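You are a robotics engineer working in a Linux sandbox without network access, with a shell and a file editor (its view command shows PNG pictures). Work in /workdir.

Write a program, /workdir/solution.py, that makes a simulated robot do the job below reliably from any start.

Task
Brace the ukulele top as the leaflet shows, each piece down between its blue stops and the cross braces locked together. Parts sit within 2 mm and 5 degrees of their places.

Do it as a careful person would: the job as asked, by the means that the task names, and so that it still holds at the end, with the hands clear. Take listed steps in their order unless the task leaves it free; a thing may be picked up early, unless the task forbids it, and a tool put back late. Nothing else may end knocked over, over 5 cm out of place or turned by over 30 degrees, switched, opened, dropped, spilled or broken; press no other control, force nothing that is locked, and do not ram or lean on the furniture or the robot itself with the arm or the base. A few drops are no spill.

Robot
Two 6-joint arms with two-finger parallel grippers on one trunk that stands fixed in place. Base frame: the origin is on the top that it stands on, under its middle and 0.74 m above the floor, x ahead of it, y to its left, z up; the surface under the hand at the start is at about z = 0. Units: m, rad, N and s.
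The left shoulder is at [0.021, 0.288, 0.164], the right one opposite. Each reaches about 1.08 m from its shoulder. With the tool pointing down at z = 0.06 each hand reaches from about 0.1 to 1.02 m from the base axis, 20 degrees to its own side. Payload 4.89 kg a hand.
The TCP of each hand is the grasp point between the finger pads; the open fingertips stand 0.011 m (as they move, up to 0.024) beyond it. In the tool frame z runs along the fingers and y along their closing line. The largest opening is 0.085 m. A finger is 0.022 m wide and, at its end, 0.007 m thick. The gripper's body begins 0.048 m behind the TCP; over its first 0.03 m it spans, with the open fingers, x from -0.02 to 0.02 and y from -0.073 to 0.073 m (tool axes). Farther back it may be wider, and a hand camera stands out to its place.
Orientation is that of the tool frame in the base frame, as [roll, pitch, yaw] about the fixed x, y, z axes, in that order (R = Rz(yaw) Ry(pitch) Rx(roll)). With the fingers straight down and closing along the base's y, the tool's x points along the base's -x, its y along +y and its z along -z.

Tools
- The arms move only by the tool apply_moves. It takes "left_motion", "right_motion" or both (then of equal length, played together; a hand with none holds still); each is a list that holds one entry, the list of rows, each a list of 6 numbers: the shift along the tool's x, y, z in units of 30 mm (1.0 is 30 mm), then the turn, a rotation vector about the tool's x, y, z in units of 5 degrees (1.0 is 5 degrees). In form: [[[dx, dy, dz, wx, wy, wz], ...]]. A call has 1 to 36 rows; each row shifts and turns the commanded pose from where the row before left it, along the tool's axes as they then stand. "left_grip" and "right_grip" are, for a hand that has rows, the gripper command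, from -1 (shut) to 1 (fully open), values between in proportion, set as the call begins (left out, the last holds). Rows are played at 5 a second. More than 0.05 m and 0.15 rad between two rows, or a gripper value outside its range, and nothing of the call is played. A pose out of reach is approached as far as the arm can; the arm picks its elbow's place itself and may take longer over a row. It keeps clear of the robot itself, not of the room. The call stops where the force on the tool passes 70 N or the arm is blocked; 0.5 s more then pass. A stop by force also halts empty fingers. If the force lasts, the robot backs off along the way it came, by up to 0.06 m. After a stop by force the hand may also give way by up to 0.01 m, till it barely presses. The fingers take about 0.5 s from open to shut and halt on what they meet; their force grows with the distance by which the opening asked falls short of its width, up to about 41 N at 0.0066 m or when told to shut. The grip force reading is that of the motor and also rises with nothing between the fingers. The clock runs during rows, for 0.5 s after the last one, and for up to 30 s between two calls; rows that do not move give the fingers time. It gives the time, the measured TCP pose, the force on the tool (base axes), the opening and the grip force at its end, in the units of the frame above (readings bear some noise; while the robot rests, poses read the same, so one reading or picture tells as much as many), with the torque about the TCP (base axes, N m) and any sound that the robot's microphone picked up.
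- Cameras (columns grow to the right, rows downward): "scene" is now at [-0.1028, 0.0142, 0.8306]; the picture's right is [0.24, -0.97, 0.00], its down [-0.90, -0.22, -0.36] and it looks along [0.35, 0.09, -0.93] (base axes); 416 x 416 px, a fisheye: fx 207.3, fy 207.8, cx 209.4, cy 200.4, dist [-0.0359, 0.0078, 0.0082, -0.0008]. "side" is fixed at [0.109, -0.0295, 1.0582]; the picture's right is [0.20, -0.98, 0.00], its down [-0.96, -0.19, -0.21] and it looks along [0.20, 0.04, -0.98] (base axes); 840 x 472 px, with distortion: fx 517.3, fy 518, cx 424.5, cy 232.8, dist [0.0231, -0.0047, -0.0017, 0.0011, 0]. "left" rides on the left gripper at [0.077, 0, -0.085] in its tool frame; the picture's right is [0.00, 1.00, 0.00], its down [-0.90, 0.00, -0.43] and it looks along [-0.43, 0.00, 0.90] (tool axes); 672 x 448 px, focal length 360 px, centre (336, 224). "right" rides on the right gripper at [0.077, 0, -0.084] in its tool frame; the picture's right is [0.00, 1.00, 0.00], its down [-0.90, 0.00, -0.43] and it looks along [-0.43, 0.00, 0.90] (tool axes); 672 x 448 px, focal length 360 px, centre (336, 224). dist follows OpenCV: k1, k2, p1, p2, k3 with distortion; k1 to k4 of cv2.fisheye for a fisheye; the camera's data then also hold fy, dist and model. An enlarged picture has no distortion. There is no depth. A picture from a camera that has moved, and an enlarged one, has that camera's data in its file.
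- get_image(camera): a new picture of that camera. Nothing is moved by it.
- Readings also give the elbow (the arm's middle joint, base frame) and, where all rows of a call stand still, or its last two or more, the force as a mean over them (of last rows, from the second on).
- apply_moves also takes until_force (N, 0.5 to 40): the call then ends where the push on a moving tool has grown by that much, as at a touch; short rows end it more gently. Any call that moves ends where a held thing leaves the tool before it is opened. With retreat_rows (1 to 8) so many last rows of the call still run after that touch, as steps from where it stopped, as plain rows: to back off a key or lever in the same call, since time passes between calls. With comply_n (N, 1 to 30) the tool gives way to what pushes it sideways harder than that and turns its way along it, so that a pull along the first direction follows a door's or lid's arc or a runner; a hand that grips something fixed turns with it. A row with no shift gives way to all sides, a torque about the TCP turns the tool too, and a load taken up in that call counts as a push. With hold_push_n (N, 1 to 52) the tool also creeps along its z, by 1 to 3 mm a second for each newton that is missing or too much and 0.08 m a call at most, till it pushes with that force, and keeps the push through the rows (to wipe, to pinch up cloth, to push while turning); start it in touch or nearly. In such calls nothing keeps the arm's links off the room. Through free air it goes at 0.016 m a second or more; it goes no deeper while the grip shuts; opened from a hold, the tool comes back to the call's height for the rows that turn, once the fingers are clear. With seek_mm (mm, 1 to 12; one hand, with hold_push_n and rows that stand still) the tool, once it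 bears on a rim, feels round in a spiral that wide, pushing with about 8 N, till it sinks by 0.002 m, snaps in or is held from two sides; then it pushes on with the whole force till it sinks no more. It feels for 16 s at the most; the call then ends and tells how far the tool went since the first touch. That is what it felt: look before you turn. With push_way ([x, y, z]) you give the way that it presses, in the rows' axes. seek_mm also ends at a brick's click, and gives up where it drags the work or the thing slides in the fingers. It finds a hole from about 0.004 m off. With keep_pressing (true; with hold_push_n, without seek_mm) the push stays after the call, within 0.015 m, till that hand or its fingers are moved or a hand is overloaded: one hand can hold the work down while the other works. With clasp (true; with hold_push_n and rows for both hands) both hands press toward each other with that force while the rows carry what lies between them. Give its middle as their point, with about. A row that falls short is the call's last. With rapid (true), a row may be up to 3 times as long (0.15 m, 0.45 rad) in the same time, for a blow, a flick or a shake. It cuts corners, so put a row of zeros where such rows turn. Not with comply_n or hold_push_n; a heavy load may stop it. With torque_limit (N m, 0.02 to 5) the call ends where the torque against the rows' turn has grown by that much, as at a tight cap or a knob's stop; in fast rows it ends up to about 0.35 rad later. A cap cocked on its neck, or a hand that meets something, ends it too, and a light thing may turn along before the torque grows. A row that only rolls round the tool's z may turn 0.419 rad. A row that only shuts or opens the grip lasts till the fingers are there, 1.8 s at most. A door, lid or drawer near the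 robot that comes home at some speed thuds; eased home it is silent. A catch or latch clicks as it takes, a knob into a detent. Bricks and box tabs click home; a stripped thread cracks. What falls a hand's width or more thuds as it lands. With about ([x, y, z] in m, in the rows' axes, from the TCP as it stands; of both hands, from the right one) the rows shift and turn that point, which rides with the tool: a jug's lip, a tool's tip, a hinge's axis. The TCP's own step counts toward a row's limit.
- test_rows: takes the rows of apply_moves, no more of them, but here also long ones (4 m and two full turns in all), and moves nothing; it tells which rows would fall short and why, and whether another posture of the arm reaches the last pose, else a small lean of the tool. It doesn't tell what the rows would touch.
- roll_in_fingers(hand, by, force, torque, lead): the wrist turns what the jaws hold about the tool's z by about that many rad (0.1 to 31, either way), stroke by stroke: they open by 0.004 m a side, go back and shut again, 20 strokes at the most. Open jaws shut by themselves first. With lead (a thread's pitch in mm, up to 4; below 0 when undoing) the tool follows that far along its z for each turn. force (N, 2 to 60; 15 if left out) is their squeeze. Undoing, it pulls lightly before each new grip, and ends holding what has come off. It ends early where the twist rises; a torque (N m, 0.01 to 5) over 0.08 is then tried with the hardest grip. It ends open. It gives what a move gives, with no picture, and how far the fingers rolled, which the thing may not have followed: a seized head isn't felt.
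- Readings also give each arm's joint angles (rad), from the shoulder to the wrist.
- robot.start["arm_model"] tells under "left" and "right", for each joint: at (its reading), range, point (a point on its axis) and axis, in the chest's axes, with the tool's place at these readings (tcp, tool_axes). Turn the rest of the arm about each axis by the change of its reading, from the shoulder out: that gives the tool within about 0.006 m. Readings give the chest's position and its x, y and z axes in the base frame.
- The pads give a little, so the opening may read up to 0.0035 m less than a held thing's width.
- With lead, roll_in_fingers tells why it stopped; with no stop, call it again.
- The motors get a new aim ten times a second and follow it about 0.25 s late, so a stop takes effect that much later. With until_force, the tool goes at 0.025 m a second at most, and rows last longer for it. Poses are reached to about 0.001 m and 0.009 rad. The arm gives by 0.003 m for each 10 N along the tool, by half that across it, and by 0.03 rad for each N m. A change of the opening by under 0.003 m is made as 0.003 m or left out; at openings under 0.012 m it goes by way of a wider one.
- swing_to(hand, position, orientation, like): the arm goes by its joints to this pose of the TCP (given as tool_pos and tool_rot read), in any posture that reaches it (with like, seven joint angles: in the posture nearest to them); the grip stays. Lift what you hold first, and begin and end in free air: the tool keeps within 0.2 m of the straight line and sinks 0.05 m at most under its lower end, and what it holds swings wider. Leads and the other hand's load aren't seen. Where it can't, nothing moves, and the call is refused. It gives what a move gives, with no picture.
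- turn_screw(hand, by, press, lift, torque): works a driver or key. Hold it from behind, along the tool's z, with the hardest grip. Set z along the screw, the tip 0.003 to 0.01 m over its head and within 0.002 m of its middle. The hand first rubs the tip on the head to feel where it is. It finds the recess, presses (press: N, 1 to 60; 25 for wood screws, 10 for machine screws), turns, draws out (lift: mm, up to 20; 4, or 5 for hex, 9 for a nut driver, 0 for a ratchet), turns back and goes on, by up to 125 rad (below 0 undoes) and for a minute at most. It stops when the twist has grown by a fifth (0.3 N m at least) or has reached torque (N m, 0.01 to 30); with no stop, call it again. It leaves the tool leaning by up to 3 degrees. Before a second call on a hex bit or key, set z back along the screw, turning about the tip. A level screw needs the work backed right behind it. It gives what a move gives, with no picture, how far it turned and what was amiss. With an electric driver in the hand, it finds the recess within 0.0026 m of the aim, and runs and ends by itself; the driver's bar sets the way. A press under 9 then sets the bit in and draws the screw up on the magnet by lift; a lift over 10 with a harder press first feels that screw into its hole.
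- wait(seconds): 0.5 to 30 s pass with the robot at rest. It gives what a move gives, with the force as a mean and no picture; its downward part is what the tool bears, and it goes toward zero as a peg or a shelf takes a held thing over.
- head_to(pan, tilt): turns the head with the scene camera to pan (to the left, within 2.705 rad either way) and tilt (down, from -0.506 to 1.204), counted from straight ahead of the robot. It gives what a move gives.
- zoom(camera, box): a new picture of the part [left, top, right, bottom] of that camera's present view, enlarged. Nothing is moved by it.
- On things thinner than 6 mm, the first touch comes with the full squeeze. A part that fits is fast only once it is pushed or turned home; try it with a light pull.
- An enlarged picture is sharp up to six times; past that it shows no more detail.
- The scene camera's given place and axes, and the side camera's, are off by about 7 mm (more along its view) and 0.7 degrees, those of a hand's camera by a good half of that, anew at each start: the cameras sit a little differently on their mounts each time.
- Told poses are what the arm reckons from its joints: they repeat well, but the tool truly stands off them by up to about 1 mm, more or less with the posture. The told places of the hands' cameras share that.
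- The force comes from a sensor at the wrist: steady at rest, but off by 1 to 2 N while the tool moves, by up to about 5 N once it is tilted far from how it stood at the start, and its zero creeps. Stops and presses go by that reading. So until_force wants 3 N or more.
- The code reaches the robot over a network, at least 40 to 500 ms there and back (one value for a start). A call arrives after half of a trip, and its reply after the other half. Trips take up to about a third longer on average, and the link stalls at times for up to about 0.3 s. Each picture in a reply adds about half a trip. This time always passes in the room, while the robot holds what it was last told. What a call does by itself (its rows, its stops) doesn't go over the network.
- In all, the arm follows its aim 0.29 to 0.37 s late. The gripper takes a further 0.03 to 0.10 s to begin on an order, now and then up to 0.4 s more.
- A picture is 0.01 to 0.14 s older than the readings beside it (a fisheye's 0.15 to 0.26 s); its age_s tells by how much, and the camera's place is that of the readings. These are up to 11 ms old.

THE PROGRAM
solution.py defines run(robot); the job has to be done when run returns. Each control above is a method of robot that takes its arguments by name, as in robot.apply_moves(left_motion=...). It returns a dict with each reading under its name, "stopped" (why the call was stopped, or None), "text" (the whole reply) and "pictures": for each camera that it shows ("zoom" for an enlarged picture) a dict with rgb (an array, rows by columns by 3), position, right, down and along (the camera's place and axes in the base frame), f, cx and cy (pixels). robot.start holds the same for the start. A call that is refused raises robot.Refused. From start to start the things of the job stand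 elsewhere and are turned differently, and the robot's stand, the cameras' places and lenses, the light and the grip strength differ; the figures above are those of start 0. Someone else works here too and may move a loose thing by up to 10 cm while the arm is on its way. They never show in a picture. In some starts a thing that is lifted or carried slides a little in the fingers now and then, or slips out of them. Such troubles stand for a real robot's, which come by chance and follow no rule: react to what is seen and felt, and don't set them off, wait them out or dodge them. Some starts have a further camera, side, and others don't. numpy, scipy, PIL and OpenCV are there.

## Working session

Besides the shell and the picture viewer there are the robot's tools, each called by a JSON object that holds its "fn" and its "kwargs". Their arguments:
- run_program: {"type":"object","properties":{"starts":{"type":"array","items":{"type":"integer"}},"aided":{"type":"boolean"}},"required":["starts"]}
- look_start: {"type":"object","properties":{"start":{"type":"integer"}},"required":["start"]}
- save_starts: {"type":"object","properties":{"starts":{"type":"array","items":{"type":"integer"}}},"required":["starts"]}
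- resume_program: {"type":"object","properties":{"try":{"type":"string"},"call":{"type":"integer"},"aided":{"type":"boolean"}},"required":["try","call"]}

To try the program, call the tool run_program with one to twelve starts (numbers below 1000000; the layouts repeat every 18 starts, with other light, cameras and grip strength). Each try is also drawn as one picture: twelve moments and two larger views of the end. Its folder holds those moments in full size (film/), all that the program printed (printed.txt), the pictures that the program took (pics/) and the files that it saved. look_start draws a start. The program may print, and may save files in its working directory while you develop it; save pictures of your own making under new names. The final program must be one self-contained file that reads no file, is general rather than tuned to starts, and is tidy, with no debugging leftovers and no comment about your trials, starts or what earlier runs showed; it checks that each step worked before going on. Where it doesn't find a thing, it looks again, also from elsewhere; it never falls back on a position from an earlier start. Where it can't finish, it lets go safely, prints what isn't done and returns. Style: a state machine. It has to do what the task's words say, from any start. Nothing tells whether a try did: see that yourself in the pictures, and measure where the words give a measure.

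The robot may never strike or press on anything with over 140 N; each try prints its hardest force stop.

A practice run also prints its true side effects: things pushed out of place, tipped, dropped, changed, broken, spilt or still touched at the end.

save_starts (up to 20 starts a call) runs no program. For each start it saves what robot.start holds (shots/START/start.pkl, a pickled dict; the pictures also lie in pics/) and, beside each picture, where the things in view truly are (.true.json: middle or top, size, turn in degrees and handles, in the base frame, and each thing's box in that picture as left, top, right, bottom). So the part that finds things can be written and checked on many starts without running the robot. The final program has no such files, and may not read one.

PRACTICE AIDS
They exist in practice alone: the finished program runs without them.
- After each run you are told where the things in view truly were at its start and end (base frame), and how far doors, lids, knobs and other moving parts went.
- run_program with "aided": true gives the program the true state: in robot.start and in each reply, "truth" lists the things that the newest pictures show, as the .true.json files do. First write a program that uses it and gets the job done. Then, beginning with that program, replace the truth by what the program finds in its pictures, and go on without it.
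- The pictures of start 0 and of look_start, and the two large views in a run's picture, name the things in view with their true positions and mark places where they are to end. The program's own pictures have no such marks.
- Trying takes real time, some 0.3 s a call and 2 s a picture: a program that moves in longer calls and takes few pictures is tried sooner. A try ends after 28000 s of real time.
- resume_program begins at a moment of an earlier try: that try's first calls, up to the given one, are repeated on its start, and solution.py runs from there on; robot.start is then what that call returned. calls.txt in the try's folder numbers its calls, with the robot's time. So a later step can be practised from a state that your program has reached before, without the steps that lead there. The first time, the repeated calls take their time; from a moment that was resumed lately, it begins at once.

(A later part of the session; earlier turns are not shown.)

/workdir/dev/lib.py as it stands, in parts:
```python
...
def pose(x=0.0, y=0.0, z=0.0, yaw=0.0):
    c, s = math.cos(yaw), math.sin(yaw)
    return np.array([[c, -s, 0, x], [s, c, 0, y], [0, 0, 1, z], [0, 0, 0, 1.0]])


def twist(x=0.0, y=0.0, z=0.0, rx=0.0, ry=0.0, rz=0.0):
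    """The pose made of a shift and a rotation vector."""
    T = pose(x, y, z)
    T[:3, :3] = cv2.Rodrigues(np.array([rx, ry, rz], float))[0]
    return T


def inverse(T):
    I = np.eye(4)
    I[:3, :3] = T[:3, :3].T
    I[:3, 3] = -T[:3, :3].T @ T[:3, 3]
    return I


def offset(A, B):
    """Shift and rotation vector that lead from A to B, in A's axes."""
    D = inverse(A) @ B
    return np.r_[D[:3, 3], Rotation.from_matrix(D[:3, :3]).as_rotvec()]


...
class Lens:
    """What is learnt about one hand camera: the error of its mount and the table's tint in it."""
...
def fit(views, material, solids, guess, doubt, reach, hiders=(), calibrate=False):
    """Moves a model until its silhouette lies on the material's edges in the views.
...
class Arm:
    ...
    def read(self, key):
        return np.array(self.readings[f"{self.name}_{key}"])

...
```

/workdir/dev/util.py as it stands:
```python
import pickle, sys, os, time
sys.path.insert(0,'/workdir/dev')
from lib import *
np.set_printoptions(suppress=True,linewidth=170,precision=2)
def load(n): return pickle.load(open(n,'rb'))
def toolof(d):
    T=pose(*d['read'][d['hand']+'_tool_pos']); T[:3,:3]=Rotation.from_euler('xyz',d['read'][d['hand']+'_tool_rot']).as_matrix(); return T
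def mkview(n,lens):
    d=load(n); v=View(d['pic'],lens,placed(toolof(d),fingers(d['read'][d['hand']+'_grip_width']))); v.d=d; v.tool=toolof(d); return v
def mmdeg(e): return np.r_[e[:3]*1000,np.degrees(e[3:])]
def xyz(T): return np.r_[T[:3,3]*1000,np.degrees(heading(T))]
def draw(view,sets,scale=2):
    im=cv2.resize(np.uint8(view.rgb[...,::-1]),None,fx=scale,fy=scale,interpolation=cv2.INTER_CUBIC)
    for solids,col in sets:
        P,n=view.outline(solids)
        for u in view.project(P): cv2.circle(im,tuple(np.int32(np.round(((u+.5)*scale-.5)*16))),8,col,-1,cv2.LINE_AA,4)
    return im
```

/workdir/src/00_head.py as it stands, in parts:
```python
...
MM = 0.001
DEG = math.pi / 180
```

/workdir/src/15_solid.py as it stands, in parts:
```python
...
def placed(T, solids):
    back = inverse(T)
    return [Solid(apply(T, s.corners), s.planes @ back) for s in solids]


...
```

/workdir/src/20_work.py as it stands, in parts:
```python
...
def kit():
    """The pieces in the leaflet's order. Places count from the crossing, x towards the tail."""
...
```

```bash
cd /workdir && cut -c1-230 runs/008_start0/log.txt | sed 's/  */ /g' | sed -n '1,200p'
```

```text
 #1 t4 l [ 360.5 399.7 359.5 -179.97] e[-0.5 -0.3 0.5 0.02 -0. -0.03] F[ 0.5 -0.4 0.1] w85.1 g0 
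 #2 t8 r [ 360.2 -399.6 359.8 -179.91] e[-0.2 0.4 0.2 -0.02 0. -0.09] F[-0.3 -0.4 0.9] w85.1 g0 
 #3 t12 r [ 359.8 -269.8 359.5 90.01] e[ 0.2 -0.2 0.5 0.21 0.11 -0.01] F[ 0. -0.5 0.5] w85.1 g0 
 #4 pic v001 right | lower ([0.279, -0.179, 0.008], -3.0, 0) | upper ([0.25, -0.283, 0.008], -17.0, 0) | strai ([0.514, -0.248, 0.008], -68.0, 0) | bridg ([0.327, 0.303, 0.012], -84.0, 0) | neck ([0.226, 0.274, 0.026], 115.0, 0)
 #5 t16 r [360.1 80.6 360.1 90.01] e[ 0.6 0.1 -0.1 0.21 0.11 -0.01] F[-0.3 -0.2 0.3] w85.1 g0 
 #6 pic v002 right
 #7 t23 r [320.9 21.1 200.2 -90.01] e[-0.68 0.13 -0.2 0.09 -0.17 0.01] F[-0.3 0. 0.7] w85.1 g0 
 #8 pic v003 right
 #9 t29 r [ 321.3 21.3 120.2 -179.68] e[-0.27 0.88 -0.2 -0.03 -0.23 -0.32] F[-0.3 -0.4 0.5] w85.1 g0 
 #10 pic v004 right
board [318.33 16.82 20.79 -90.01] 1.0 [-3.22 0.41 -1.24 -0.41 0.08 -0.12] [array([ 0.3 , -0.1 , -0.92, 0.02]), array([-0.04, -0.01, -0.33, 0. ]), array([-0.01, -0.01, 0.07, -0. ])]
 #11 t35 r [ 359.8 -399.7 359.4 -179.68] e[ 0.2 0.3 0.6 -0.09 -0.23 -0.32] F[-0.3 0.1 0.3] w85.1 g0 
 #12 t39 l [360.4 270.3 360. -90.01] e[-0.3 -0.4 0. -0.02 -0. 0.01] F[ 0. 0.5 -0.1] w85.1 g0 
 #13 pic v005 left
 #14 t42 l [359.6 20.3 359.8 -90.01] e[-0.3 0.4 0.2 -0.09 -0. 0.01] F[ 0.1 0.6 -0.2] w85.1 g0 
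 #15 pic v006 left
 #16 t47 l [ 292.7 45.2 340.3 -179.91] e[ 0.18 -0.26 -0.44 -0.02 -0.06 -0.08] F[1. 0.4 0.4] w85.1 g0 
 #17 pic v007 left
 #18 t53 l [323. 15.2 200.6 90.01] e[-0.26 -0.07 -0.6 -0.03 -0.11 -0.01] F[ 0. -0.2 -0.1] w85.1 g0 
 #19 pic v008 left
 #20 t58 l [322.5 15.1 119.8 179.79] e[ 0.57 -0.36 0.2 -0.09 -0.11 0.21] F[0. 0.1 0.3] w85.1 g0 
 #21 pic v009 left
board [318.15 16.02 20.76 -90.31] 1.0 [ 2.62 2.98 -3.83 0.2 0.19 0.31] [array([-0.04, 0. , -0.55, -0.01]), array([ 0.07, -0.01, -0.15, -0.01]), array([-0.01, -0.01, 0.03, 0. ])]
 #22 t64 l [359.9 400. 359.6 179.79] e[ 0.1 0. 0.4 -0.09 -0.11 0.21] F[-0.3 -0.4 -0.3] w85.1 g0 
 #23 t66 r [ 359.8 -399.6 359.4 -179.68] e[ 0.2 0.4 0.6 -0.09 -0.23 -0.32] F[-0.3 0.1 0.1] w85.1 g0 
===== bridge plate
grasp (0.011261581443123808, 0.012)
 #24 t72 l [327. 303.1 125. 95.91] e[ 0.1 0.01 -0.13 -0.09 -0.17 0.09] F[0. 0.3 0.3] w36.1 g0 
 #25 pic v010 left
pre [ 0.81 -0.45 -0.33 0. 0. 0.2 ] 1.0
 #26 t74 l [326.3 302.8 58.6 95.91] e[ 0.69 -0.26 0.07 -0.02 -0.17 0.29] F[0.1 0.1 0.2] w36.1 g0 
 #27 t76 l [326.5 302.7 34.7 95.91] e[ 0.57 -0.08 0.17 -0.02 -0.17 0.29] F[0.1 0.2 0.7] w36.1 g0 
 #28 t78 l [326.5 302.7 34.8 95.91] e[ 0.57 -0.08 0.07 -0.02 -0.17 0.29] F[-0.1 0.3 0.9] w23.9 g41 
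 #29 t80 l [326.3 302.6 107.1 95.91] e[ 0.49 -0.29 -0.23 -0.02 -0.17 0.29] F[-0.1 0.2 -0.6] w23.9 g41 
 #30 pic v011 left | bridg ([0.327, 0.303, 0.084], -84.0, 0)
 #31 t86 l [317.8 -57.7 56.7 179.62] e[-0.06 0.29 -0.1 -0.07 -0.13 0.07] F[-0.2 0.1 0.3] w23.9 g41 
 #32 pic v012 left | bridg ([0.318, -0.058, 0.033], 0.0, 0)
inhand [ 2.08 -0.26 -0.5 -0.06 2.79 -0.21] 1.0 board [0.18 0.54 0.15 0. 0. 0.02] 1.0 rel [ 1.65 0.24 9.46 0.01 2.66 -0.29]
 #33 t89 l [315.8 -58.1 54.6 179.91] e[ 0.35 -0.15 -0. 0.03 0.11 0.01] F[-0.1 0.2 0.1] w23.9 g41 
 #34 t91 l [317.1 -57.9 49.1 179.91] e[-0.95 0.05 -6.5 0.02 -0.11 0.01] F[ 3.1 0. -1.3] w23.9 g41 stopped in row 8 (left hand): the force on the tool changed by as much as was asked; the commanded pose now lies on the r
seat True [-0.95 0.05 -2.5 0.02 -0.11 0.01]
 #35 pic v013 left | bridg ([0.317, -0.058, 0.026], 0.0, 0)
 #36 t93 l [315.2 -57.4 56.8 179.91] e[ 0.95 0.54 -0.2 0.02 0.11 0.01] F[-0.1 0.5 -0.2] w23.9 g41 
 #37 pic v014 left | bridg ([0.315, -0.057, 0.033], 0.0, 0)
inhand [-0.23 0.26 0.16 -0.02 -0.49 -0. ] 1.0 board [-0.1 0.17 0.25 0. 0. 0.01] 1.0 rel [-3.01 0.72 10.12 -0.07 -0.33 0.21]
 #38 t96 l [317.1 -58.1 54.5 179.91] e[ 1.11 0.04 0.1 0.02 0.11 -0.21] F[ 0.1 -0.1 0.1] w23.9 g41 
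 #39 t99 l [317.3 -58.3 46.6 179.91] e[ 0.91 -0.16 -4. 0.02 -0. -0.21] F[0.3 0.2 1.6] w23.9 g41 stopped in row 9 (left hand): the force on the tool changed by as much as was asked; the commanded pose now lies on the row'
seat True [ 0.91 -0.16 -0. 0.02 -0. -0.21]
 #40 t100 l [317.3 -58.3 46.5 179.91] e[ 0. 0. 0.1 0. 0.11 -0. ] F[-0.3 0.1 0.7] w31.5 g0 
 #41 t103 l [318.4 -57.6 116.3 179.39] e[-0.19 0.54 0.3 0.09 0. 0.31] F[-0.2 0.2 -0.6] w32.0 g0 
 #42 pic v015 left | bridg ([0.318, -0.058, 0.023], 0.0, 0)
after [-1.2 -0.17 1.22 -0.08 0.63 -0.11] 1.0 1.0
 #43 t105 l [318.1 -57.5 90.4 179.39] e[-0.16 0.44 0.47 0.09 0. 0.31] F[0. 0.5 0.4] w0.0 g33 
 #44 t106 l [318. -57.5 58.7 179.39] e[-0.06 0.44 0.17 0.09 0. 0.31] F[-0.2 0.6 0.3] w0.0 g33 
 #45 t109 l [317.9 -57.4 49.2 179.39] e[ 0.04 0.54 -4.33 0.09 0. 0.31] F[-0.1 0.2 1.7] w0.0 g31 stopped in row 9 (left hand): the force on the tool changed by as much as was asked; the commanded pose now lies on the r
press True [0.04 0.54 1.67 0.09 0. 0.31]
 #46 t111 l [318.1 -58.5 100.9 179.91] e[-0.17 -0.56 -0.03 -0.26 0. -0.21] F[ 0. 0.3 -0.5] w0.0 g33 
 #47 t116 l [359.8 399. 360.5 179.91] e[ 0.2 -1. -0.5 -0.09 0.11 0.09] F[-0.3 -0.6 0. ] w0.0 g33 
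===== lower cross brace
grasp (np.float64(0.0017920757462449985), np.float64(0.005692794634434145))
 #48 t123 r [ 280.2 -130.5 130.1 87.43] e[ 0.5 -1.34 -0.1 -0.21 0.12 -0.43] F[-0.3 -0.2 0.9] w85.1 g0 
 #49 pic v016 right
 #50 pic v017 right
notch 1.0 [[1.0, 0.02, 0.09, 0.11], [1.0, 0.0, 0.0, 0.0]]
 #51 t131 r [ 291. -166.3 359.4 -75.69] e[-0.57 1.78 0.6 0.32 0.11 -0.48] F[-0.6 0.5 0.3] w20.5 g0 
 #52 t136 r [ 296.2 -179. 117.3 -3.09] e[-0.9 -0.48 0.4 0.09 0.11 -0.17] F[-0.8 -0.3 0.4] w20.5 g0 
 #53 pic v018 right
pre [ 0.02 0.86 0.95 -0. 0. -0.05] 1.0
 #54 t138 r [ 296.4 -178.7 60.6 -3.09] e[-0.74 0.06 0.5 0.09 0.11 -0.23] F[ 0. -0.3 0.2] w20.5 g0 
 #55 t140 r [ 296.6 -178.7 27.7 -3.09] e[-0.54 0.05 0.4 0.09 0.11 -0.23] F[-0.1 0. -0.2] w20.5 g0 
 #56 t142 r [ 296.6 -178.7 27.6 -3.09] e[-0.54 0.05 0.5 0.09 0.11 -0.23] F[0.2 0. 0.1] w8.0 g41 
 #57 t144 r [ 296.4 -178.8 87.8 -3.09] e[-0.74 0.16 0.3 0.09 0.11 -0.23] F[-0.5 -0.1 -0.1] w8.0 g40 
 #58 pic v019 right | lower ([0.279, -0.178, 0.069], -3.0, 1)
 #59 t148 r [345.9 -11.6 58.9 -44.58] e[-1.43 0.57 -0.04 0.31 0.39 -0.43] F[-0.5 0.4 0.4] w8.0 g41 
 #60 pic v020 right | lower ([0.334, 0.001, 0.038], -45.0, 1)
inhand [-0.09 1.05 -0.03 -0.27 0.9 -0.1 ] 1.0 board [-0.41 0.06 0.43 -0. -0. -0. ] 0.97 rel [-1.1 0.19 9.47 0.04 0.51 0.34]
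 #61 t151 r [346.3 -13.1 57.1 -45.15] e[ 0.25 0.49 -0.24 -0.32 -0.17 0.23] F[-0.7 -0.1 0.5] w8.0 g41 
 #62 t153 r [346.7 -12.8 48.8 -44.98] e[ 0.32 -0.01 -3.94 -0.21 -0.57 0.06] F[-0.7 0. 1.4] w8.0 g41 stopped in row 8 (right hand): the force on the tool changed by as much as was asked; the commanded pose now lies on the 
seat True [ 0.32 -0.01 0.06 -0.21 -0.57 0.06]
 #63 t155 r [346.7 -12.8 48.8 -44.98] e[0. 0. 0. 0. 0. 0.] F[-0.4 -0.2 0.2] w15.6 g0 
 #64 t157 r [346.1 -12.3 119. -44.98] e[-0.46 0.06 -0.14 -0.03 0.11 0.06] F[-0.6 -0.1 -0.4] w15.6 g0 
 #65 pic v021 right | lower ([0.334, 0.0, 0.029], -45.0, 0)
after [-0.48 -0.12 -3.48 0.38 -0.83 0.02] 0.0 0.97
 #66 t159 r [334.2 0.8 102.1 -44.98] e[-0.24 0.23 -0.4 -0.03 0.11 0.06] F[ 0.1 -0.3 0.7] w0.0 g34 
 #67 t161 r [334.5 0.9 69.5 -44.98] e[-0.1 -0.05 0.2 -0.03 0.11 0.06] F[-0.6 -0.3 0.5] w0.0 g33 
 #68 t164 r [334.6 1. 60.2 -44.98] e[-0.1 -0.19 -4.5 -0.03 0.11 0.06] F[-0.7 -0.1 1.4] w0.0 g32 stopped in row 10 (right hand): the force on the tool changed by as much as was asked; the commanded pose now lies on the
press True [-0.1 -0.19 1.5 -0.03 0.11 0.06]
 #69 t166 r [334.1 0.8 111.7 -44.98] e[-0.32 0.3 -0. -0.03 0.11 0.06] F[-0.5 0.1 -0.2] w0.0 g33 
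 #70 t168 l [359.8 398.9 360.5 179.91] e[ 0.2 -1.1 -0.5 -0.09 0.11 0.09] F[-0.3 -0.7 0.3] w0.0 g33 
===== upper cross brace
grasp (np.float64(0.008372854116209506), np.float64(0.010580602635985023))
 #71 t176 r [ 277.6 -186.5 359.7 124.22] e[ 0.9 -1.07 0.3 -0.38 -0. 0.13] F[-0.5 0.3 0.1] w85.1 g0 
 #72 t180 r [ 263.2 -236.8 129.7 72.99] e[ 0.04 -0.88 0.3 -0.21 0.23 0.01] F[-0.6 -0.2 0.2] w85.1 g0 
 #73 pic v022 right
 #74 pic v023 right
notch 1.0 [[0.0, 0.03, 1.0, 0.04], [0.0, 0.0, 1.0, 0.0]]
 #75 t188 r [ 264.7 -273.7 359.9 -90.01] e[-0.42 1.83 0.1 0.32 -0.11 0.06] F[-0.6 0.3 0.1] w20.5 g0 
 #76 t194 r [ 266.3 -287.6 117.9 -17.19] e[-1.17 0.12 -0.22 -0.03 0.4 0.22] F[-0.7 -0.5 0.7] w20.5 g0 
 #77 pic v024 right
pre [ 0.28 0.99 0.78 -0. 0. -0.01] 1.0
 #78 t196 r [ 267. -287.5 61.2 -17.19] e[-0.81 0.81 -0.1 -0.03 0.4 0.21] F[-0.4 -0.4 0.7] w20.5 g0 
 #79 t198 r [ 267.4 -287. 32.9 -17.19] e[-0.57 0.22 -4.8 -0.03 0.4 0.21] F[-0.9 -0.1 0.8] w20.5 g0 right hand out of reach, approached as far as the arm can: row 8 (row 8: the arm would meet the robot's body; short 
 #80 t200 r [ 267.3 -287. 32.8 -17.19] e[-0.67 0.25 -4.7 -0.03 0.4 0.21] F[-1. -0.1 0.8] w8.0 g41 
 #81 t202 r [ 267. -286.9 93. -17.19] e[-0.98 0.24 -4.9 -0.03 0.4 0.21] F[-0.3 -0.1 0. ] w8.0 g41 
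 #82 pic v025 right | upper ([0.25, -0.282, 0.068], -17.0, 1)
 #83 t207 r [ 288.8 -12. 69.2 -134.59] e[ 0.23 0.52 -0.35 -0.27 0.3 -0.42] F[-0.4 -0.2 0.3] w8.0 g40 
 #84 pic v026 right | upper ([0.302, 0.0, 0.045], -135.0, 0)
inhand [-1.02 0.72 -1.79 0.35 4.06 -0.28] 1.0 board [ 0.09 0.11 0.22 0. -0. 0.01] 0.99 rel [-0.65 -0.24 18.25 0.07 3.76 0.12]
 #85 t210 r [ 287.8 -12.3 67.4 -134.59] e[ 0.27 0.7 -0.55 -0.32 0.23 -0.12] F[-0.7 -0.1 0. ] w8.0 g41 
 #86 t212 r [ 288.3 -11.8 60.6 -134.59] e[ -0.44 0.7 -15.75 -0.32 -0.29 -0.12] F[-0.6 -0.2 0.1] w8.0 g40 stopped in row 9 (right hand): the force on the tool changed by as much as was asked; the commanded pose now li
seat True [ -0.44 0.7 -11.75 -0.32 -0.29 -0.12]
 #87 pic v027 right | lower ([0.335, 0.0, 0.029], -45.0, 0) | upper ([0.301, 0.001, 0.037], -135.0, 3)
 #88 t215 r [ 287.8 -13. 68.9 -134.59] e[ 0.76 0.21 -0.05 -0.21 0.4 -0.12] F[-0.2 -0.2 0. ] w8.0 g40 
 #89 pic v028 right | lower ([0.334, 0.0, 0.029], -45.0, 0) | upper ([0.301, -0.001, 0.045], -135.0, 2)
inhand [-1.5 0.59 -2.05 -0.21 5.77 -0.23] 1.0 board [-0.11 0.18 0.21 0. -0. 0.02] 0.99 rel [ 0.57 -0.24 17.63 -0.38 5.3 0.16]
 #90 t218 r [ 288.1 -13.1 66.3 -134.59] e[ 0.43 -0.1 0.55 -0.21 0.4 -0.16] F[-0.2 -0.1 0.8] w8.0 g41 
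 #91 t221 r [ 288.7 -12.9 52.6 -134.7] e[-0.14 -0.38 -7.75 0.21 0.69 -0.04] F[-0.8 0. 1.4] w8.0 g41 stopped in row 12 (right hand): the force on the tool changed by as much as was asked; the commanded pose now lies on the
seat True [-0.14 -0.38 -3.75 0.21 0.69 -0.04]
 #92 pic v029 right | upper ([0.302, -0.001, 0.029], -135.0, 0)
 #93 t223 r [ 287.8 -13.7 68.5 -134.65] e[ 1.07 -0.31 0.35 0.09 -0. -0.1 ] F[-0.5 0.2 -0.4] w8.0 g41 
 #94 pic v030 right | upper ([0.301, -0.001, 0.045], -135.0, 1)
inhand [-1.02 0.63 -1.33 0.38 4.6 -0.45] 1.0 board [ 0.16 0.16 0.06 0. -0. -0.02] 0.99 rel [ 1.12 0.32 18.25 0.51 4.53 -0.07]
 #95 t226 r [ 287.7 -13.5 67.5 -134.65] e[ 1.05 -0.07 -0.65 0.09 0. 0.07] F[ 0. -0.4 0.5] w8.0 g41 
 #96 t229 r [ 288.1 -12.9 52.9 -134.76] e[ 0.35 0.06 -8.05 0.09 0. 0.18] F[0.1 0.3 2.4] w8.0 g41 stopped in row 12 (right hand): the force on the tool changed by as much as was asked; the commanded pose now lies on th
seat True [ 0.35 0.06 -4.05 0.09 0. 0.18]
 #97 pic v031 right | upper ([0.301, 0.0, 0.029], -135.0, 0)
 #98 t232 r [ 287.7 -13.2 68.4 -134.7] e[ 0.84 0.14 0.45 0.09 -0.17 0.12] F[-0.6 0. -0.4] w8.0 g41 
 #99 t233 r [ 287.6 -13.2 68.3 -134.42] e[ 0.91 0.21 0.55 -0.21 -0.4 -0.16] F[-0.7 0. -0.2] w15.6 g0 
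 #100 t236 r [ 287.6 -13.3 118.1 -134.42] e[ 0.98 0.14 0.75 -0.21 -0.4 -0.16] F[-0.3 -0.1 -0.1] w16.1 g0 
 #101 pic v032 right | upper ([0.302, 0.0, 0.029], -135.0, 0)
after [-0.48 0.16 -2.28 0.08 1.67 0.1 ] 0.81 0.99
 #102 t238 r [ 317.9 16.6 101.7 -134.42] e[ 0.51 0.29 0.12 -0.21 -0.4 -0.16] F[-0.2 -0.2 0.4] w0.0 g33 
 #103 t239 r [ 317.9 16.7 69.5 -134.42] e[ 0.44 0.36 0.32 -0.21 -0.4 -0.16] F[-0.8 0.1 0.7] w0.0 g33 
 #104 t242 r [ 317.8 16.6 60.3 -134.42] e[ 0.58 0.36 -4.48 -0.21 -0.4 -0.16] F[-0.8 -0.3 1.4] w0.0 g31 stopped in row 9 (right hand): the force on the tool changed by as much as was asked; the commanded pose now lies on
press True [ 0.58 0.36 1.52 -0.21 -0.4 -0.16]
 #105 t244 r [ 318.6 16.6 112.2 -134.42] e[ 0.02 -0.21 -0.38 -0.03 0.17 -0.16] F[-0.9 -0.7 0.2] w0.0 g33 
 #106 t246 l [359.8 398.9 360.5 179.91] e[ 0.2 -1.1 -0.5 -0.09 0.11 0.09] F[-0.3 -0.6 0. ] w0.0 g32 
===== straight brace
grasp (0.011022522989599685, 0.012)
 #107 t253 r [ 514.1 -248.4 118.5 -68.07] e[ 0.41 0.06 -0.4 0.02 -0.17 0.07] F[-0.8 -0.3 0.5] w20.0 g0 
 #108 pic v033 right
pre [-1.93 0.66 0.13 -0. -0. 0.32] 1.0
 #109 t255 r [ 513.6 -245.7 60.7 -67.61] e[-0.35 0.17 -0.6 -0.21 -0.17 -0.07] F[-0.5 -0.2 0.2] w20.0 g0 
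 #110 t258 r [ 513.8 -245.9 27.7 -67.61] e[-0.09 0.06 0.4 -0.21 -0.17 -0.07] F[-0.4 -0.1 0.6] w20.0 g0 
 #111 t259 r [ 513.8 -245.9 27.7 -67.61] e[-0.09 0.06 0.4 -0.32 0.29 -0.07] F[-0.2 -0.5 0.9] w8.0 g40 
 #112 t261 r [ 513.8 -245.6 88.1 -67.61] e[-0.37 -0.05 0. -0.32 0.29 -0.07] F[-0.4 -0.3 -0.1] w8.0 g41 
 #113 pic v034 right | strai ([0.514, -0.247, 0.068], -68.0, 0)
 #114 t266 r [318.2 118.8 84. 179.98] e[ 0.13 0.06 -24.96 0.29 0.07 0.02] F[-0.2 -0.2 -0.1] w0.0 g32 stopped in row 21 (right hand): the held thing left the tool; the commanded pose is now the measured one stopped i
LOST
 #115 pic v035 right | strai ([0.324, 0.107, 0.031], -177.0, 3)
 #116 t269 r [318.1 118.6 359.6 179.98] e[ 0.1 -0.2 0.4 -0. -0.06 0. ] F[-0.4 -0.3 -0.2] w84.9 g0 
 #117 pic v036 right
 #118 t274 r [ 360. -400.6 360.1 179.98] e[ 0. -0.6 -0.1 0.09 0. 0.02] F[-0.8 -0.1 0.1] w84.9 g0 
===== end block
grasp (0.01138375449076341, 0.012)
 #119 t280 l [415.7 281.8 151.3 110.01] e[ 0.26 -1.29 -0.23 0.03 -0. -0.01] F[-0.2 0. 0.2] w26.0 g0 
 #120 pic v037 left
pre [ 0.51 0.38 -1.03 0. -0. -0.54] 1.0
 #121 t282 l [416.3 281.1 103.8 109.49] e[-0.11 -1.35 -0.73 0.09 -0. -0.03] F[-0.3 0.3 0.5] w26.0 g0 
 #122 t285 l [418.3 282.2 60.8 109.49] e[ 0.26 0.9 0.27 0.09 -0. -0.03] F[-0.2 -0.3 0.5] w26.0 g0 
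 #123 t286 l [418.3 282.2 60.8 109.49] e[ 0.26 0.9 0.27 0.09 -0. -0.03] F[-0.3 -0.3 0.5] w14.0 g40 
 #124 t289 l [418.5 282.3 142. 109.49] e[ 0.29 1.12 0.07 0.09 -0. -0.03] F[-0.3 -0.1 -0.4] w14.0 g41 
 #125 pic v038 left | end b ([0.418, 0.282, 0.11], -70.0, 0)
 #126 t295 l [ 317.1 -126.1 90.6 179.56] e[ 0.24 -0.1 1.17 -0.18 0.16 0.13] F[-0.1 0.1 -0.1] w14.0 g41 
 #127 pic v039 left | end b ([0.317, -0.126, 0.059], 0.0, 0)
inhand [-1.19 0.67 -0.81 -0.18 2.37 0.81] 1.0 board [-0.19 0.38 -0.34 -0. -0. 0.02] 0.97 rel [-2.01 0.59 8.36 0. 2.53 0.67]
 #128 t298 l [ 319.1 -126.3 88.1 179.11] e[ 0.01 0.42 1.67 -0.21 0.11 -0.21] F[-0.2 -0.1 0.2] w14.0 g41 
 #129 t300 l [ 319.1 -126.5 85.7 178.59] e[ 0. 0.22 -7.93 -0.32 -0. 0.3 ] F[-0.2 0.5 0.8] w14.0 g41 stopped in row 6 (left hand): the force on the tool changed by as much as was asked; the commanded pose now lies on
seat True [ 0. 0.22 -3.93 -0.32 -0. 0.3 ]
 #130 pic v040 left | end b ([0.319, -0.126, 0.054], -1.0, 0)
 #131 t302 l [ 319. -126.4 92.3 179.11] e[ 0.1 0.32 -0.53 0.21 -0.11 -0.21] F[-0.3 0.2 -0.3] w14.0 g40 
 #132 pic v041 left | end b ([0.319, -0.127, 0.06], -1.0, 0)
inhand [ 0.54 0.34 -1.33 -0.16 0.13 0.48] 1.0 board [-0.2 0.62 -0.5 -0. -0. 0.02] 0.97 rel [ 1.61 -0.5 9.7 -0.39 0.06 -0.12]
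 #133 t305 l [ 316.8 -126.1 89.6 179.11] e[ 0.59 -0.22 0.17 0.21 -0.11 0.12] F[0. 0.1 0.4] w14.0 g40 
 #134 t307 l [ 317.5 -125.8 84.9 179.11] e[-0.11 0.09 -7.13 0.21 -0.23 0.12] F[ 0.3 0.1 -0.6] w14.0 g41 stopped in row 7 (left hand): the force on the tool changed by as much as was asked; the commanded pose now lies on
seat True [-0.11 0.09 -3.13 0.21 -0.23 0.12]
 #135 pic v042 left | end b ([0.318, -0.126, 0.053], -1.0, 0)
 #136 t309 l [ 317.3 -126.3 92.5 179.39] e[ 0.08 -0.41 -0.73 0.09 0.29 -0.16] F[-0.3 -0.5 -0.5] w14.0 g41 
 #137 pic v043 left | end b ([0.317, -0.126, 0.061], -1.0, 0)
inhand [ 0.24 0.24 -0.84 -0.11 0.16 0.51] 1.0 board [ 0.07 0.43 -0.17 -0. -0. 0.04] 0.99 rel [-0.68 -0.11 10.06 -0.23 0.49 0.17]
 #138 t312 l [ 317.9 -126. 90.6 179.39] e[ 0.08 0.19 -0.83 0.09 0.29 -0.17] F[-0.3 0.2 0. ] w14.0 g41 
 #139 t314 l [ 318.1 -126.1 81.6 179.39] e[-0.12 0.1 -3.83 0.02 0.23 -0.17] F[0. 0. 1.5] w14.0 g41 stopped in row 8 (left hand): the force on the tool changed by as much as was asked; the commanded pose now lies on th
seat True [-0.12 0.1 0.17 0.02 0.23 -0.17]
 #140 t316 l [ 318.1 -126.1 81.6 179.51] e[ 0. 0. 0. 0. -0. -0.11] F[-0.5 0.2 0.5] w22.8 g0 
 #141 t318 l [ 317.7 -125.6 151.2 179.51] e[ 0.29 0.59 0.57 0.02 0.23 -0.29] F[ 0.1 0. -0.7] w22.8 g0 
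 #142 pic v044 left | end b ([0.318, -0.126, 0.05], -1.0, 0)
after [-0.6 -0.21 -1.37 -0.06 0.92 -0.68] 1.0 0.94
 #143 t320 l [ 317.5 -125.9 143.3 179.51] e[ 0.6 0.28 0.35 0.02 0.23 -0.29] F[-0.1 0. 0.4] w0.0 g33 
 #144 t322 l [ 317.9 -125.9 110.8 179.51] e[ 0.2 0.28 0.85 0.02 0.23 -0.29] F[-0.1 0.4 0.7] w0.0 g33 
 #145 t325 l [ 317.9 -126.3 102.1 179.51] e[ 0.19 -0.12 -4.45 0.02 0.23 -0.29] F[-0.1 0.2 1.1] w0.0 g33 stopped in row 10 (left hand): the force on the tool changed by as much as was asked; the commanded pose now lies on
press True [ 0.19 -0.12 1.55 0.02 0.23 -0.29]
 #146 t326 l [ 317.8 -126. 154. 178.99] e[ 0.29 0.18 -0.35 -0.09 -0.29 0.23] F[ 0.1 0. -0.4] w0.0 g33 
 #147 t329 r [ 360. -400.5 360.1 179.98] e[ 0. -0.5 -0.1 0.09 0. 0.02] F[-0.8 0. -0.3] w84.9 g0 
===== neck block
grasp (0.01142738772206327, 0.012)
 #148 t336 l [227.3 274.8 143.9 114.71] e[ 0.18 1.52 0.48 -0.21 -0.29 0.29] F[-0.3 0.1 0.8] w40.0 g0 
 #149 pic v045 left
pre [-0.66 0.1 -1.26 -0. 0. -0.32] 1.0
 #150 t338 l [225.5 273.2 96.5 114.82] e[ 0.14 -0.69 -0.12 0.15 0.23 -0.15] F[-0.1 0. 0.5] w40.0 g0 
 #151 t341 l [225.7 273.4 55.6 114.82] e[ 0.24 -0.43 -1.22 0.15 0.23 -0.15] F[-0.2 -0.2 0.6] w40.0 g0 
```

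View /workdir/runs/008_start0/film.png

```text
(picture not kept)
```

```bash
cd /workdir && sed 's/  */ /g' runs/008_start0/log.txt | sed -n '201,208p' | cut -c1-200; grep -h "#34 \|#79 " runs/008_start0/log.txt | cut -c100-700; cat > dev/t6.py <<'E'
from util import *
parts=kit(); stops=[s for p in parts for s in p.stops]
R='runs/008_start0/'
M={'left':[2.62,2.98,-3.83,0.2,0.19,0.31],'right':[-3.22,0.41,-1.24,-0.41,0.08,-0.12]}
lens={}
for h,n in (('left',5),('right',1)):
    lens[h]=Lens(); mkview(R+f'v{n:03d}.pkl',lens[h]); m=np.array(M[h]); lens[h].mount=twist(*m[:3]*MM,*m[3:]*DEG)
ims=[]
if __name__=='__main__':
  for n,h,k in ((12,'left',0),(26,'right',2),(39,'left',4),(21,'right',1)):
    v=mkview(R+f'v{n:03d}.pkl',lens[h]); p=parts[k]
    t=[t for t in v.d['truth'] if t['name'].endswith(p.name)][0]
    T0=pose(*t['centre'][:2],t['centre'][2]-p.size[2]/2,t['yaw']*DEG)
    T,sup=fit([v],p.wood,p.solids,T0,(5,5,1.5,1,3,1.5),0.005); print(mmdeg(offset(T0,T)),sup)
    T1,sup=fit([v],p.wood,p.solids,T0,(5,5,0,0,0,1.5),0.005); print(mmdeg(offset(T0,T1)),sup)
    a=draw(v,[(placed(T1,p.solids),(255,255,0)),(placed(T,p.solids),(0,0,255))],2)[:800,400:950]
    b=cv2.resize(np.uint8(255*np.dstack([v.maps[p.wood]]*3)),None,fx=1,fy=1)[:400,200:475]
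    ims.append(a)
  cv2.imwrite('view/a.png',cv2.resize(np.hstack(ims),None,fx=.8,fy=.8,interpolation=cv2.INTER_AREA))
E
python3 dev/t6.py
```

```text
 #152 t342 l [225.7 273.4 55.7 114.82] e[ 0.24 -0.43 -1.32 0.03 0.23 -0.15] F[-0.3 -0.1 1. ] w28.1 g40 
 #153 t345 l [225.8 273.2 136.9 114.82] e[ 0.01 -0.42 -1.52 0.15 0.23 -0.15] F[-0.1 -0.5 -0.9] w28.1 g41 
 #154 pic v046 left | neck ([0.226, 0.274, 0.107], 115.0, 0)
 #155 t347 l [289.9 195.1 135.9 159.4] e[ 29.13 34.97 -50.7 -0.03 -0.15 20.29] F[-0.4 0.5 0.3] w0.0 g33 stopped in row 8 (left hand): the held thing left the tool; the commanded pose is now the measur
LOST
 #156 pic v047 left | neck ([0.265, 0.225, 0.026], 143.0, 0)
 #157 t350 l [289.2 195.3 359.6 159.51] e[ 0.73 -0.06 0.4 -0. -0.23 -0.11] F[ 0. -0.2 -0.3] w85.1 g0 
 #158 pic v048 left
w23.9 g41 stopped in row 8 (left hand): the force on the tool changed by as much as was asked; the commanded pose now lies on the row's line, as far along as the tool got
0.8] w20.5 g0  right hand out of reach, approached as far as the arm can: row 8 (row 8: the arm would meet the robot's body; short by 0.003 m and 0.0 rad)Traceback (most recent call last):
  File "/workdir/dev/t6.py", line 7, in <module>
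    lens[h]=Lens(); mkview(R+f'v{n:03d}.pkl',lens[h]); m=np.array(M[h]); lens[h].mount=twist(*m[:3]*MM,*m[3:]*DEG)
                    ~~~~~~^^^^^^^^^^^^^^^^^^^^^^^^^^^
  File "/workdir/dev/util.py", line 9, in mkview
    d=load(n); v=View(d['pic'],lens,placed(toolof(d),fingers(d['read'][d['hand']+'_grip_width']))); v.d=d; v.tool=toolof(d); return v
                                           ~~~~~~^^^
  File "/workdir/dev/util.py", line 7, in toolof
    T=pose(*d['read'][d['hand']+'_tool_pos']); T[:3,:3]=Rotation.from_euler('xyz',d['read'][d['hand']+'_tool_rot']).as_matrix(); return T
            ~~~~~~~~~^^^^^^^^^^^^^^^^^^^^^^^
KeyError: 'left_tool_pos'
```

View /workdir/view/a.png

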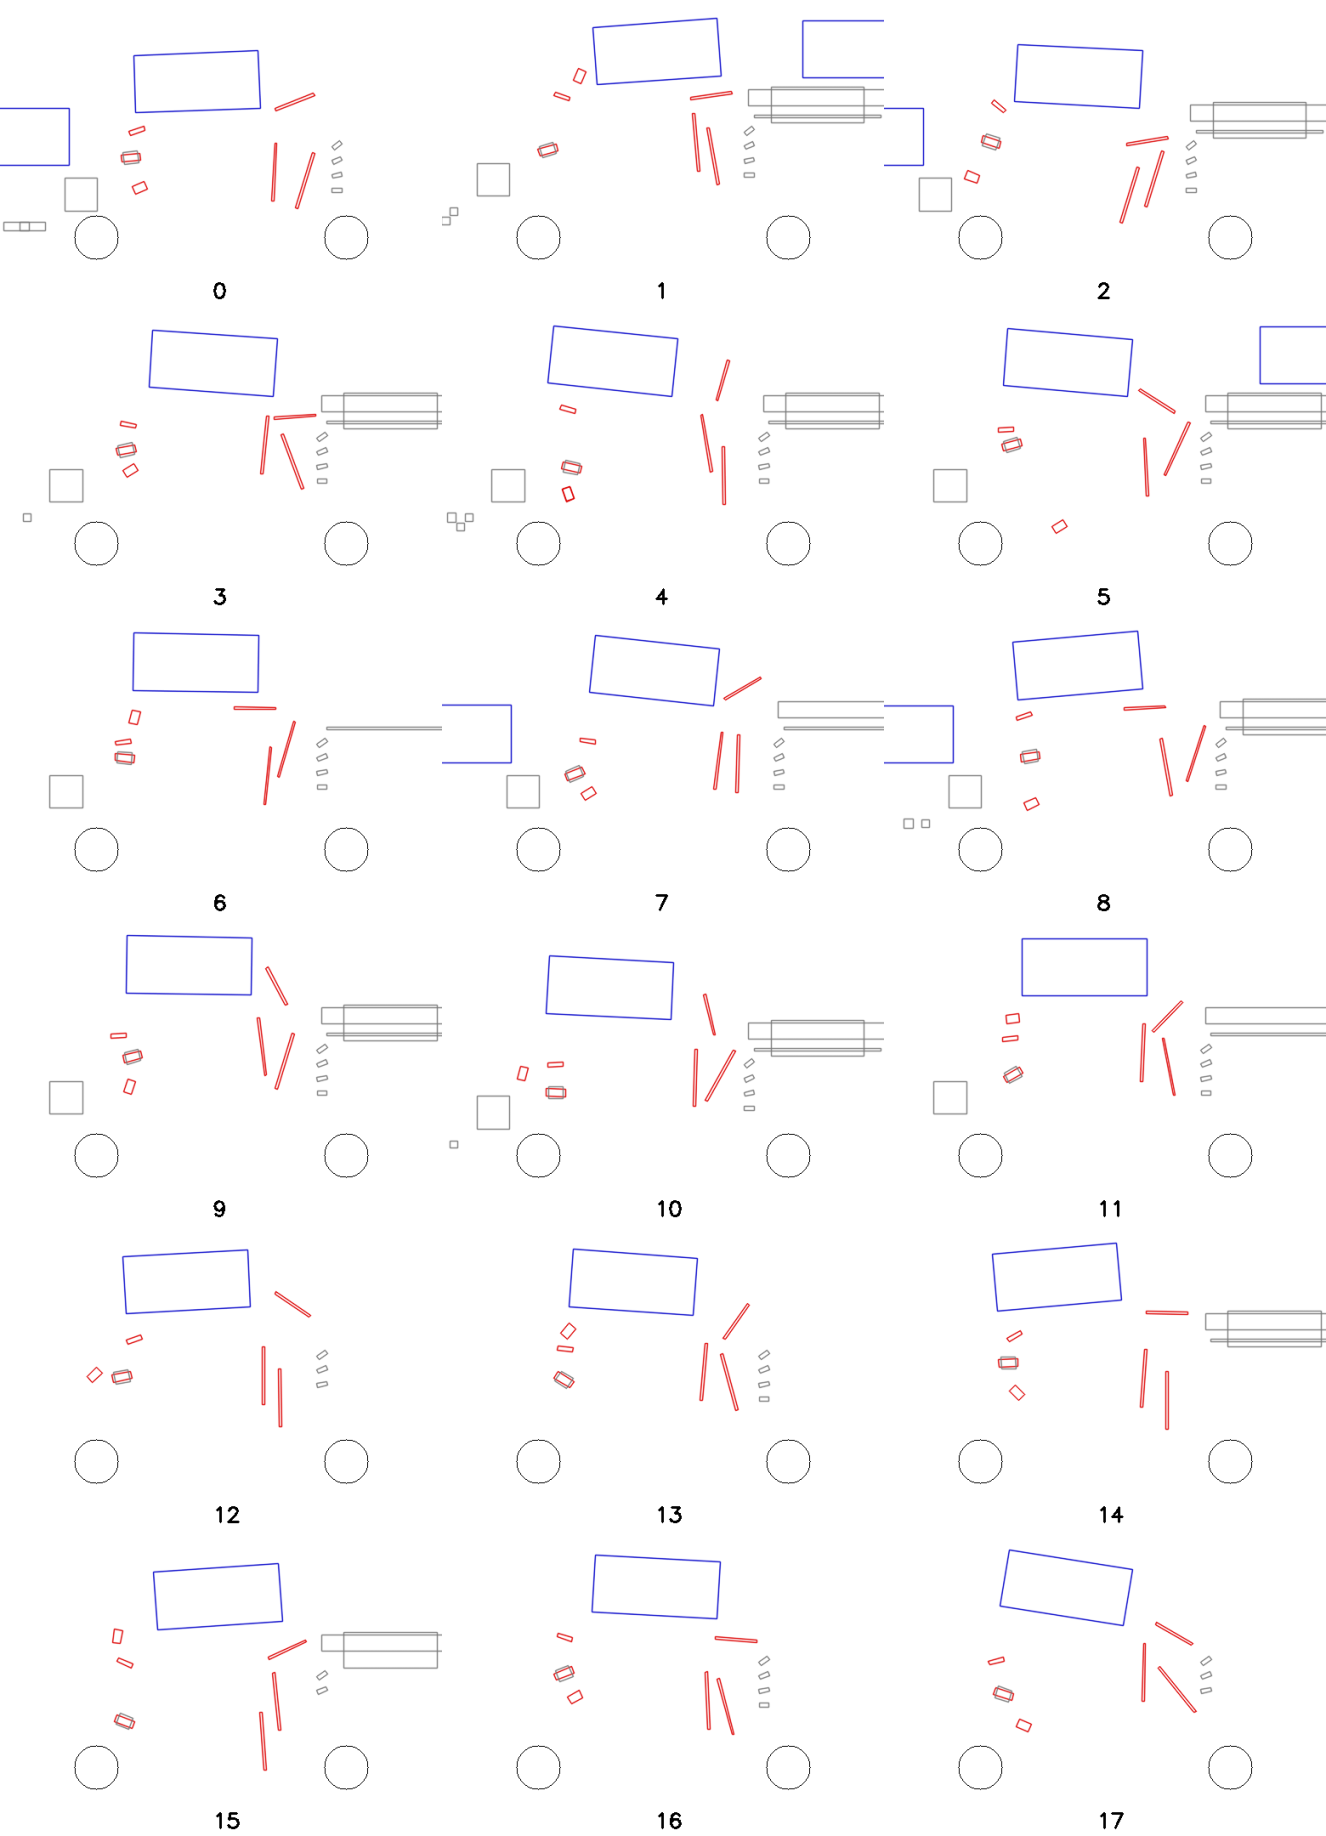

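```bash
cd /workdir && sed -i "/if k == 'get_image': s.last = r/d" dev/log.py && python3 - <<'E'
s=open('dev/util.py').read()
s=s.replace("def mkview(n,lens):\n    d=load(n);","""def mkview(n,lens,w=None):
    d=load(n)
    if d['hand']+'_tool_pos' not in d['read']:
        p=d['pic']; C=pose(*p['position']); C[:3,:3]=np.stack([p['right'],p['down'],p['along']],1)
        Mt=pose(0.077,0,-0.0843); a=25.5*DEG; Mt[:3,:3]=np.array([[0,1,0],[-math.cos(a),0,-math.sin(a)],[-math.sin(a),0,math.cos(a)]]).T
        T=C@inverse(Mt); d['read'].update({d['hand']+'_tool_pos':T[:3,3],d['hand']+'_tool_rot':Rotation.from_matrix(T[:3,:3]).as_euler('xyz'),d['hand']+'_grip_width':w or 0.085})
    pass;""")
open('dev/util.py','w').write(s)
s=open('dev/t6.py').read()
s=s.replace("v=mkview(R+f'v{n:03d}.pkl',lens[h]); p=parts[k]","p=parts[k]; v=mkview(R+f'v{n:03d}.pkl',lens[h],p.size[1]+(0.008 if n==21 else 0))")
open('dev/t6.py','w').write(s)
E
rm view/a.png; python3 dev/t6.py
```

```text
[ 2.01  0.05 -0.25  0.02  2.52 -0.61] 0.9285714285714286
[ 0.83  0.11 -0.    0.    0.   -0.42] 0.9333333333333333
[-1.03 -0.57 -0.75  0.24  2.07  0.25] 1.0
[-0.89 -0.64 -0.    0.    0.    0.33] 1.0
[-1.2   0.9  -1.22  0.04  2.37  0.62] 1.0
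[-1.27  0.92 -0.   -0.    0.    0.33] 1.0
[-0.2   0.85 -1.04  0.23  0.89 -0.04] 1.0
[-0.15  0.83  0.    0.    0.   -0.03] 1.0
```

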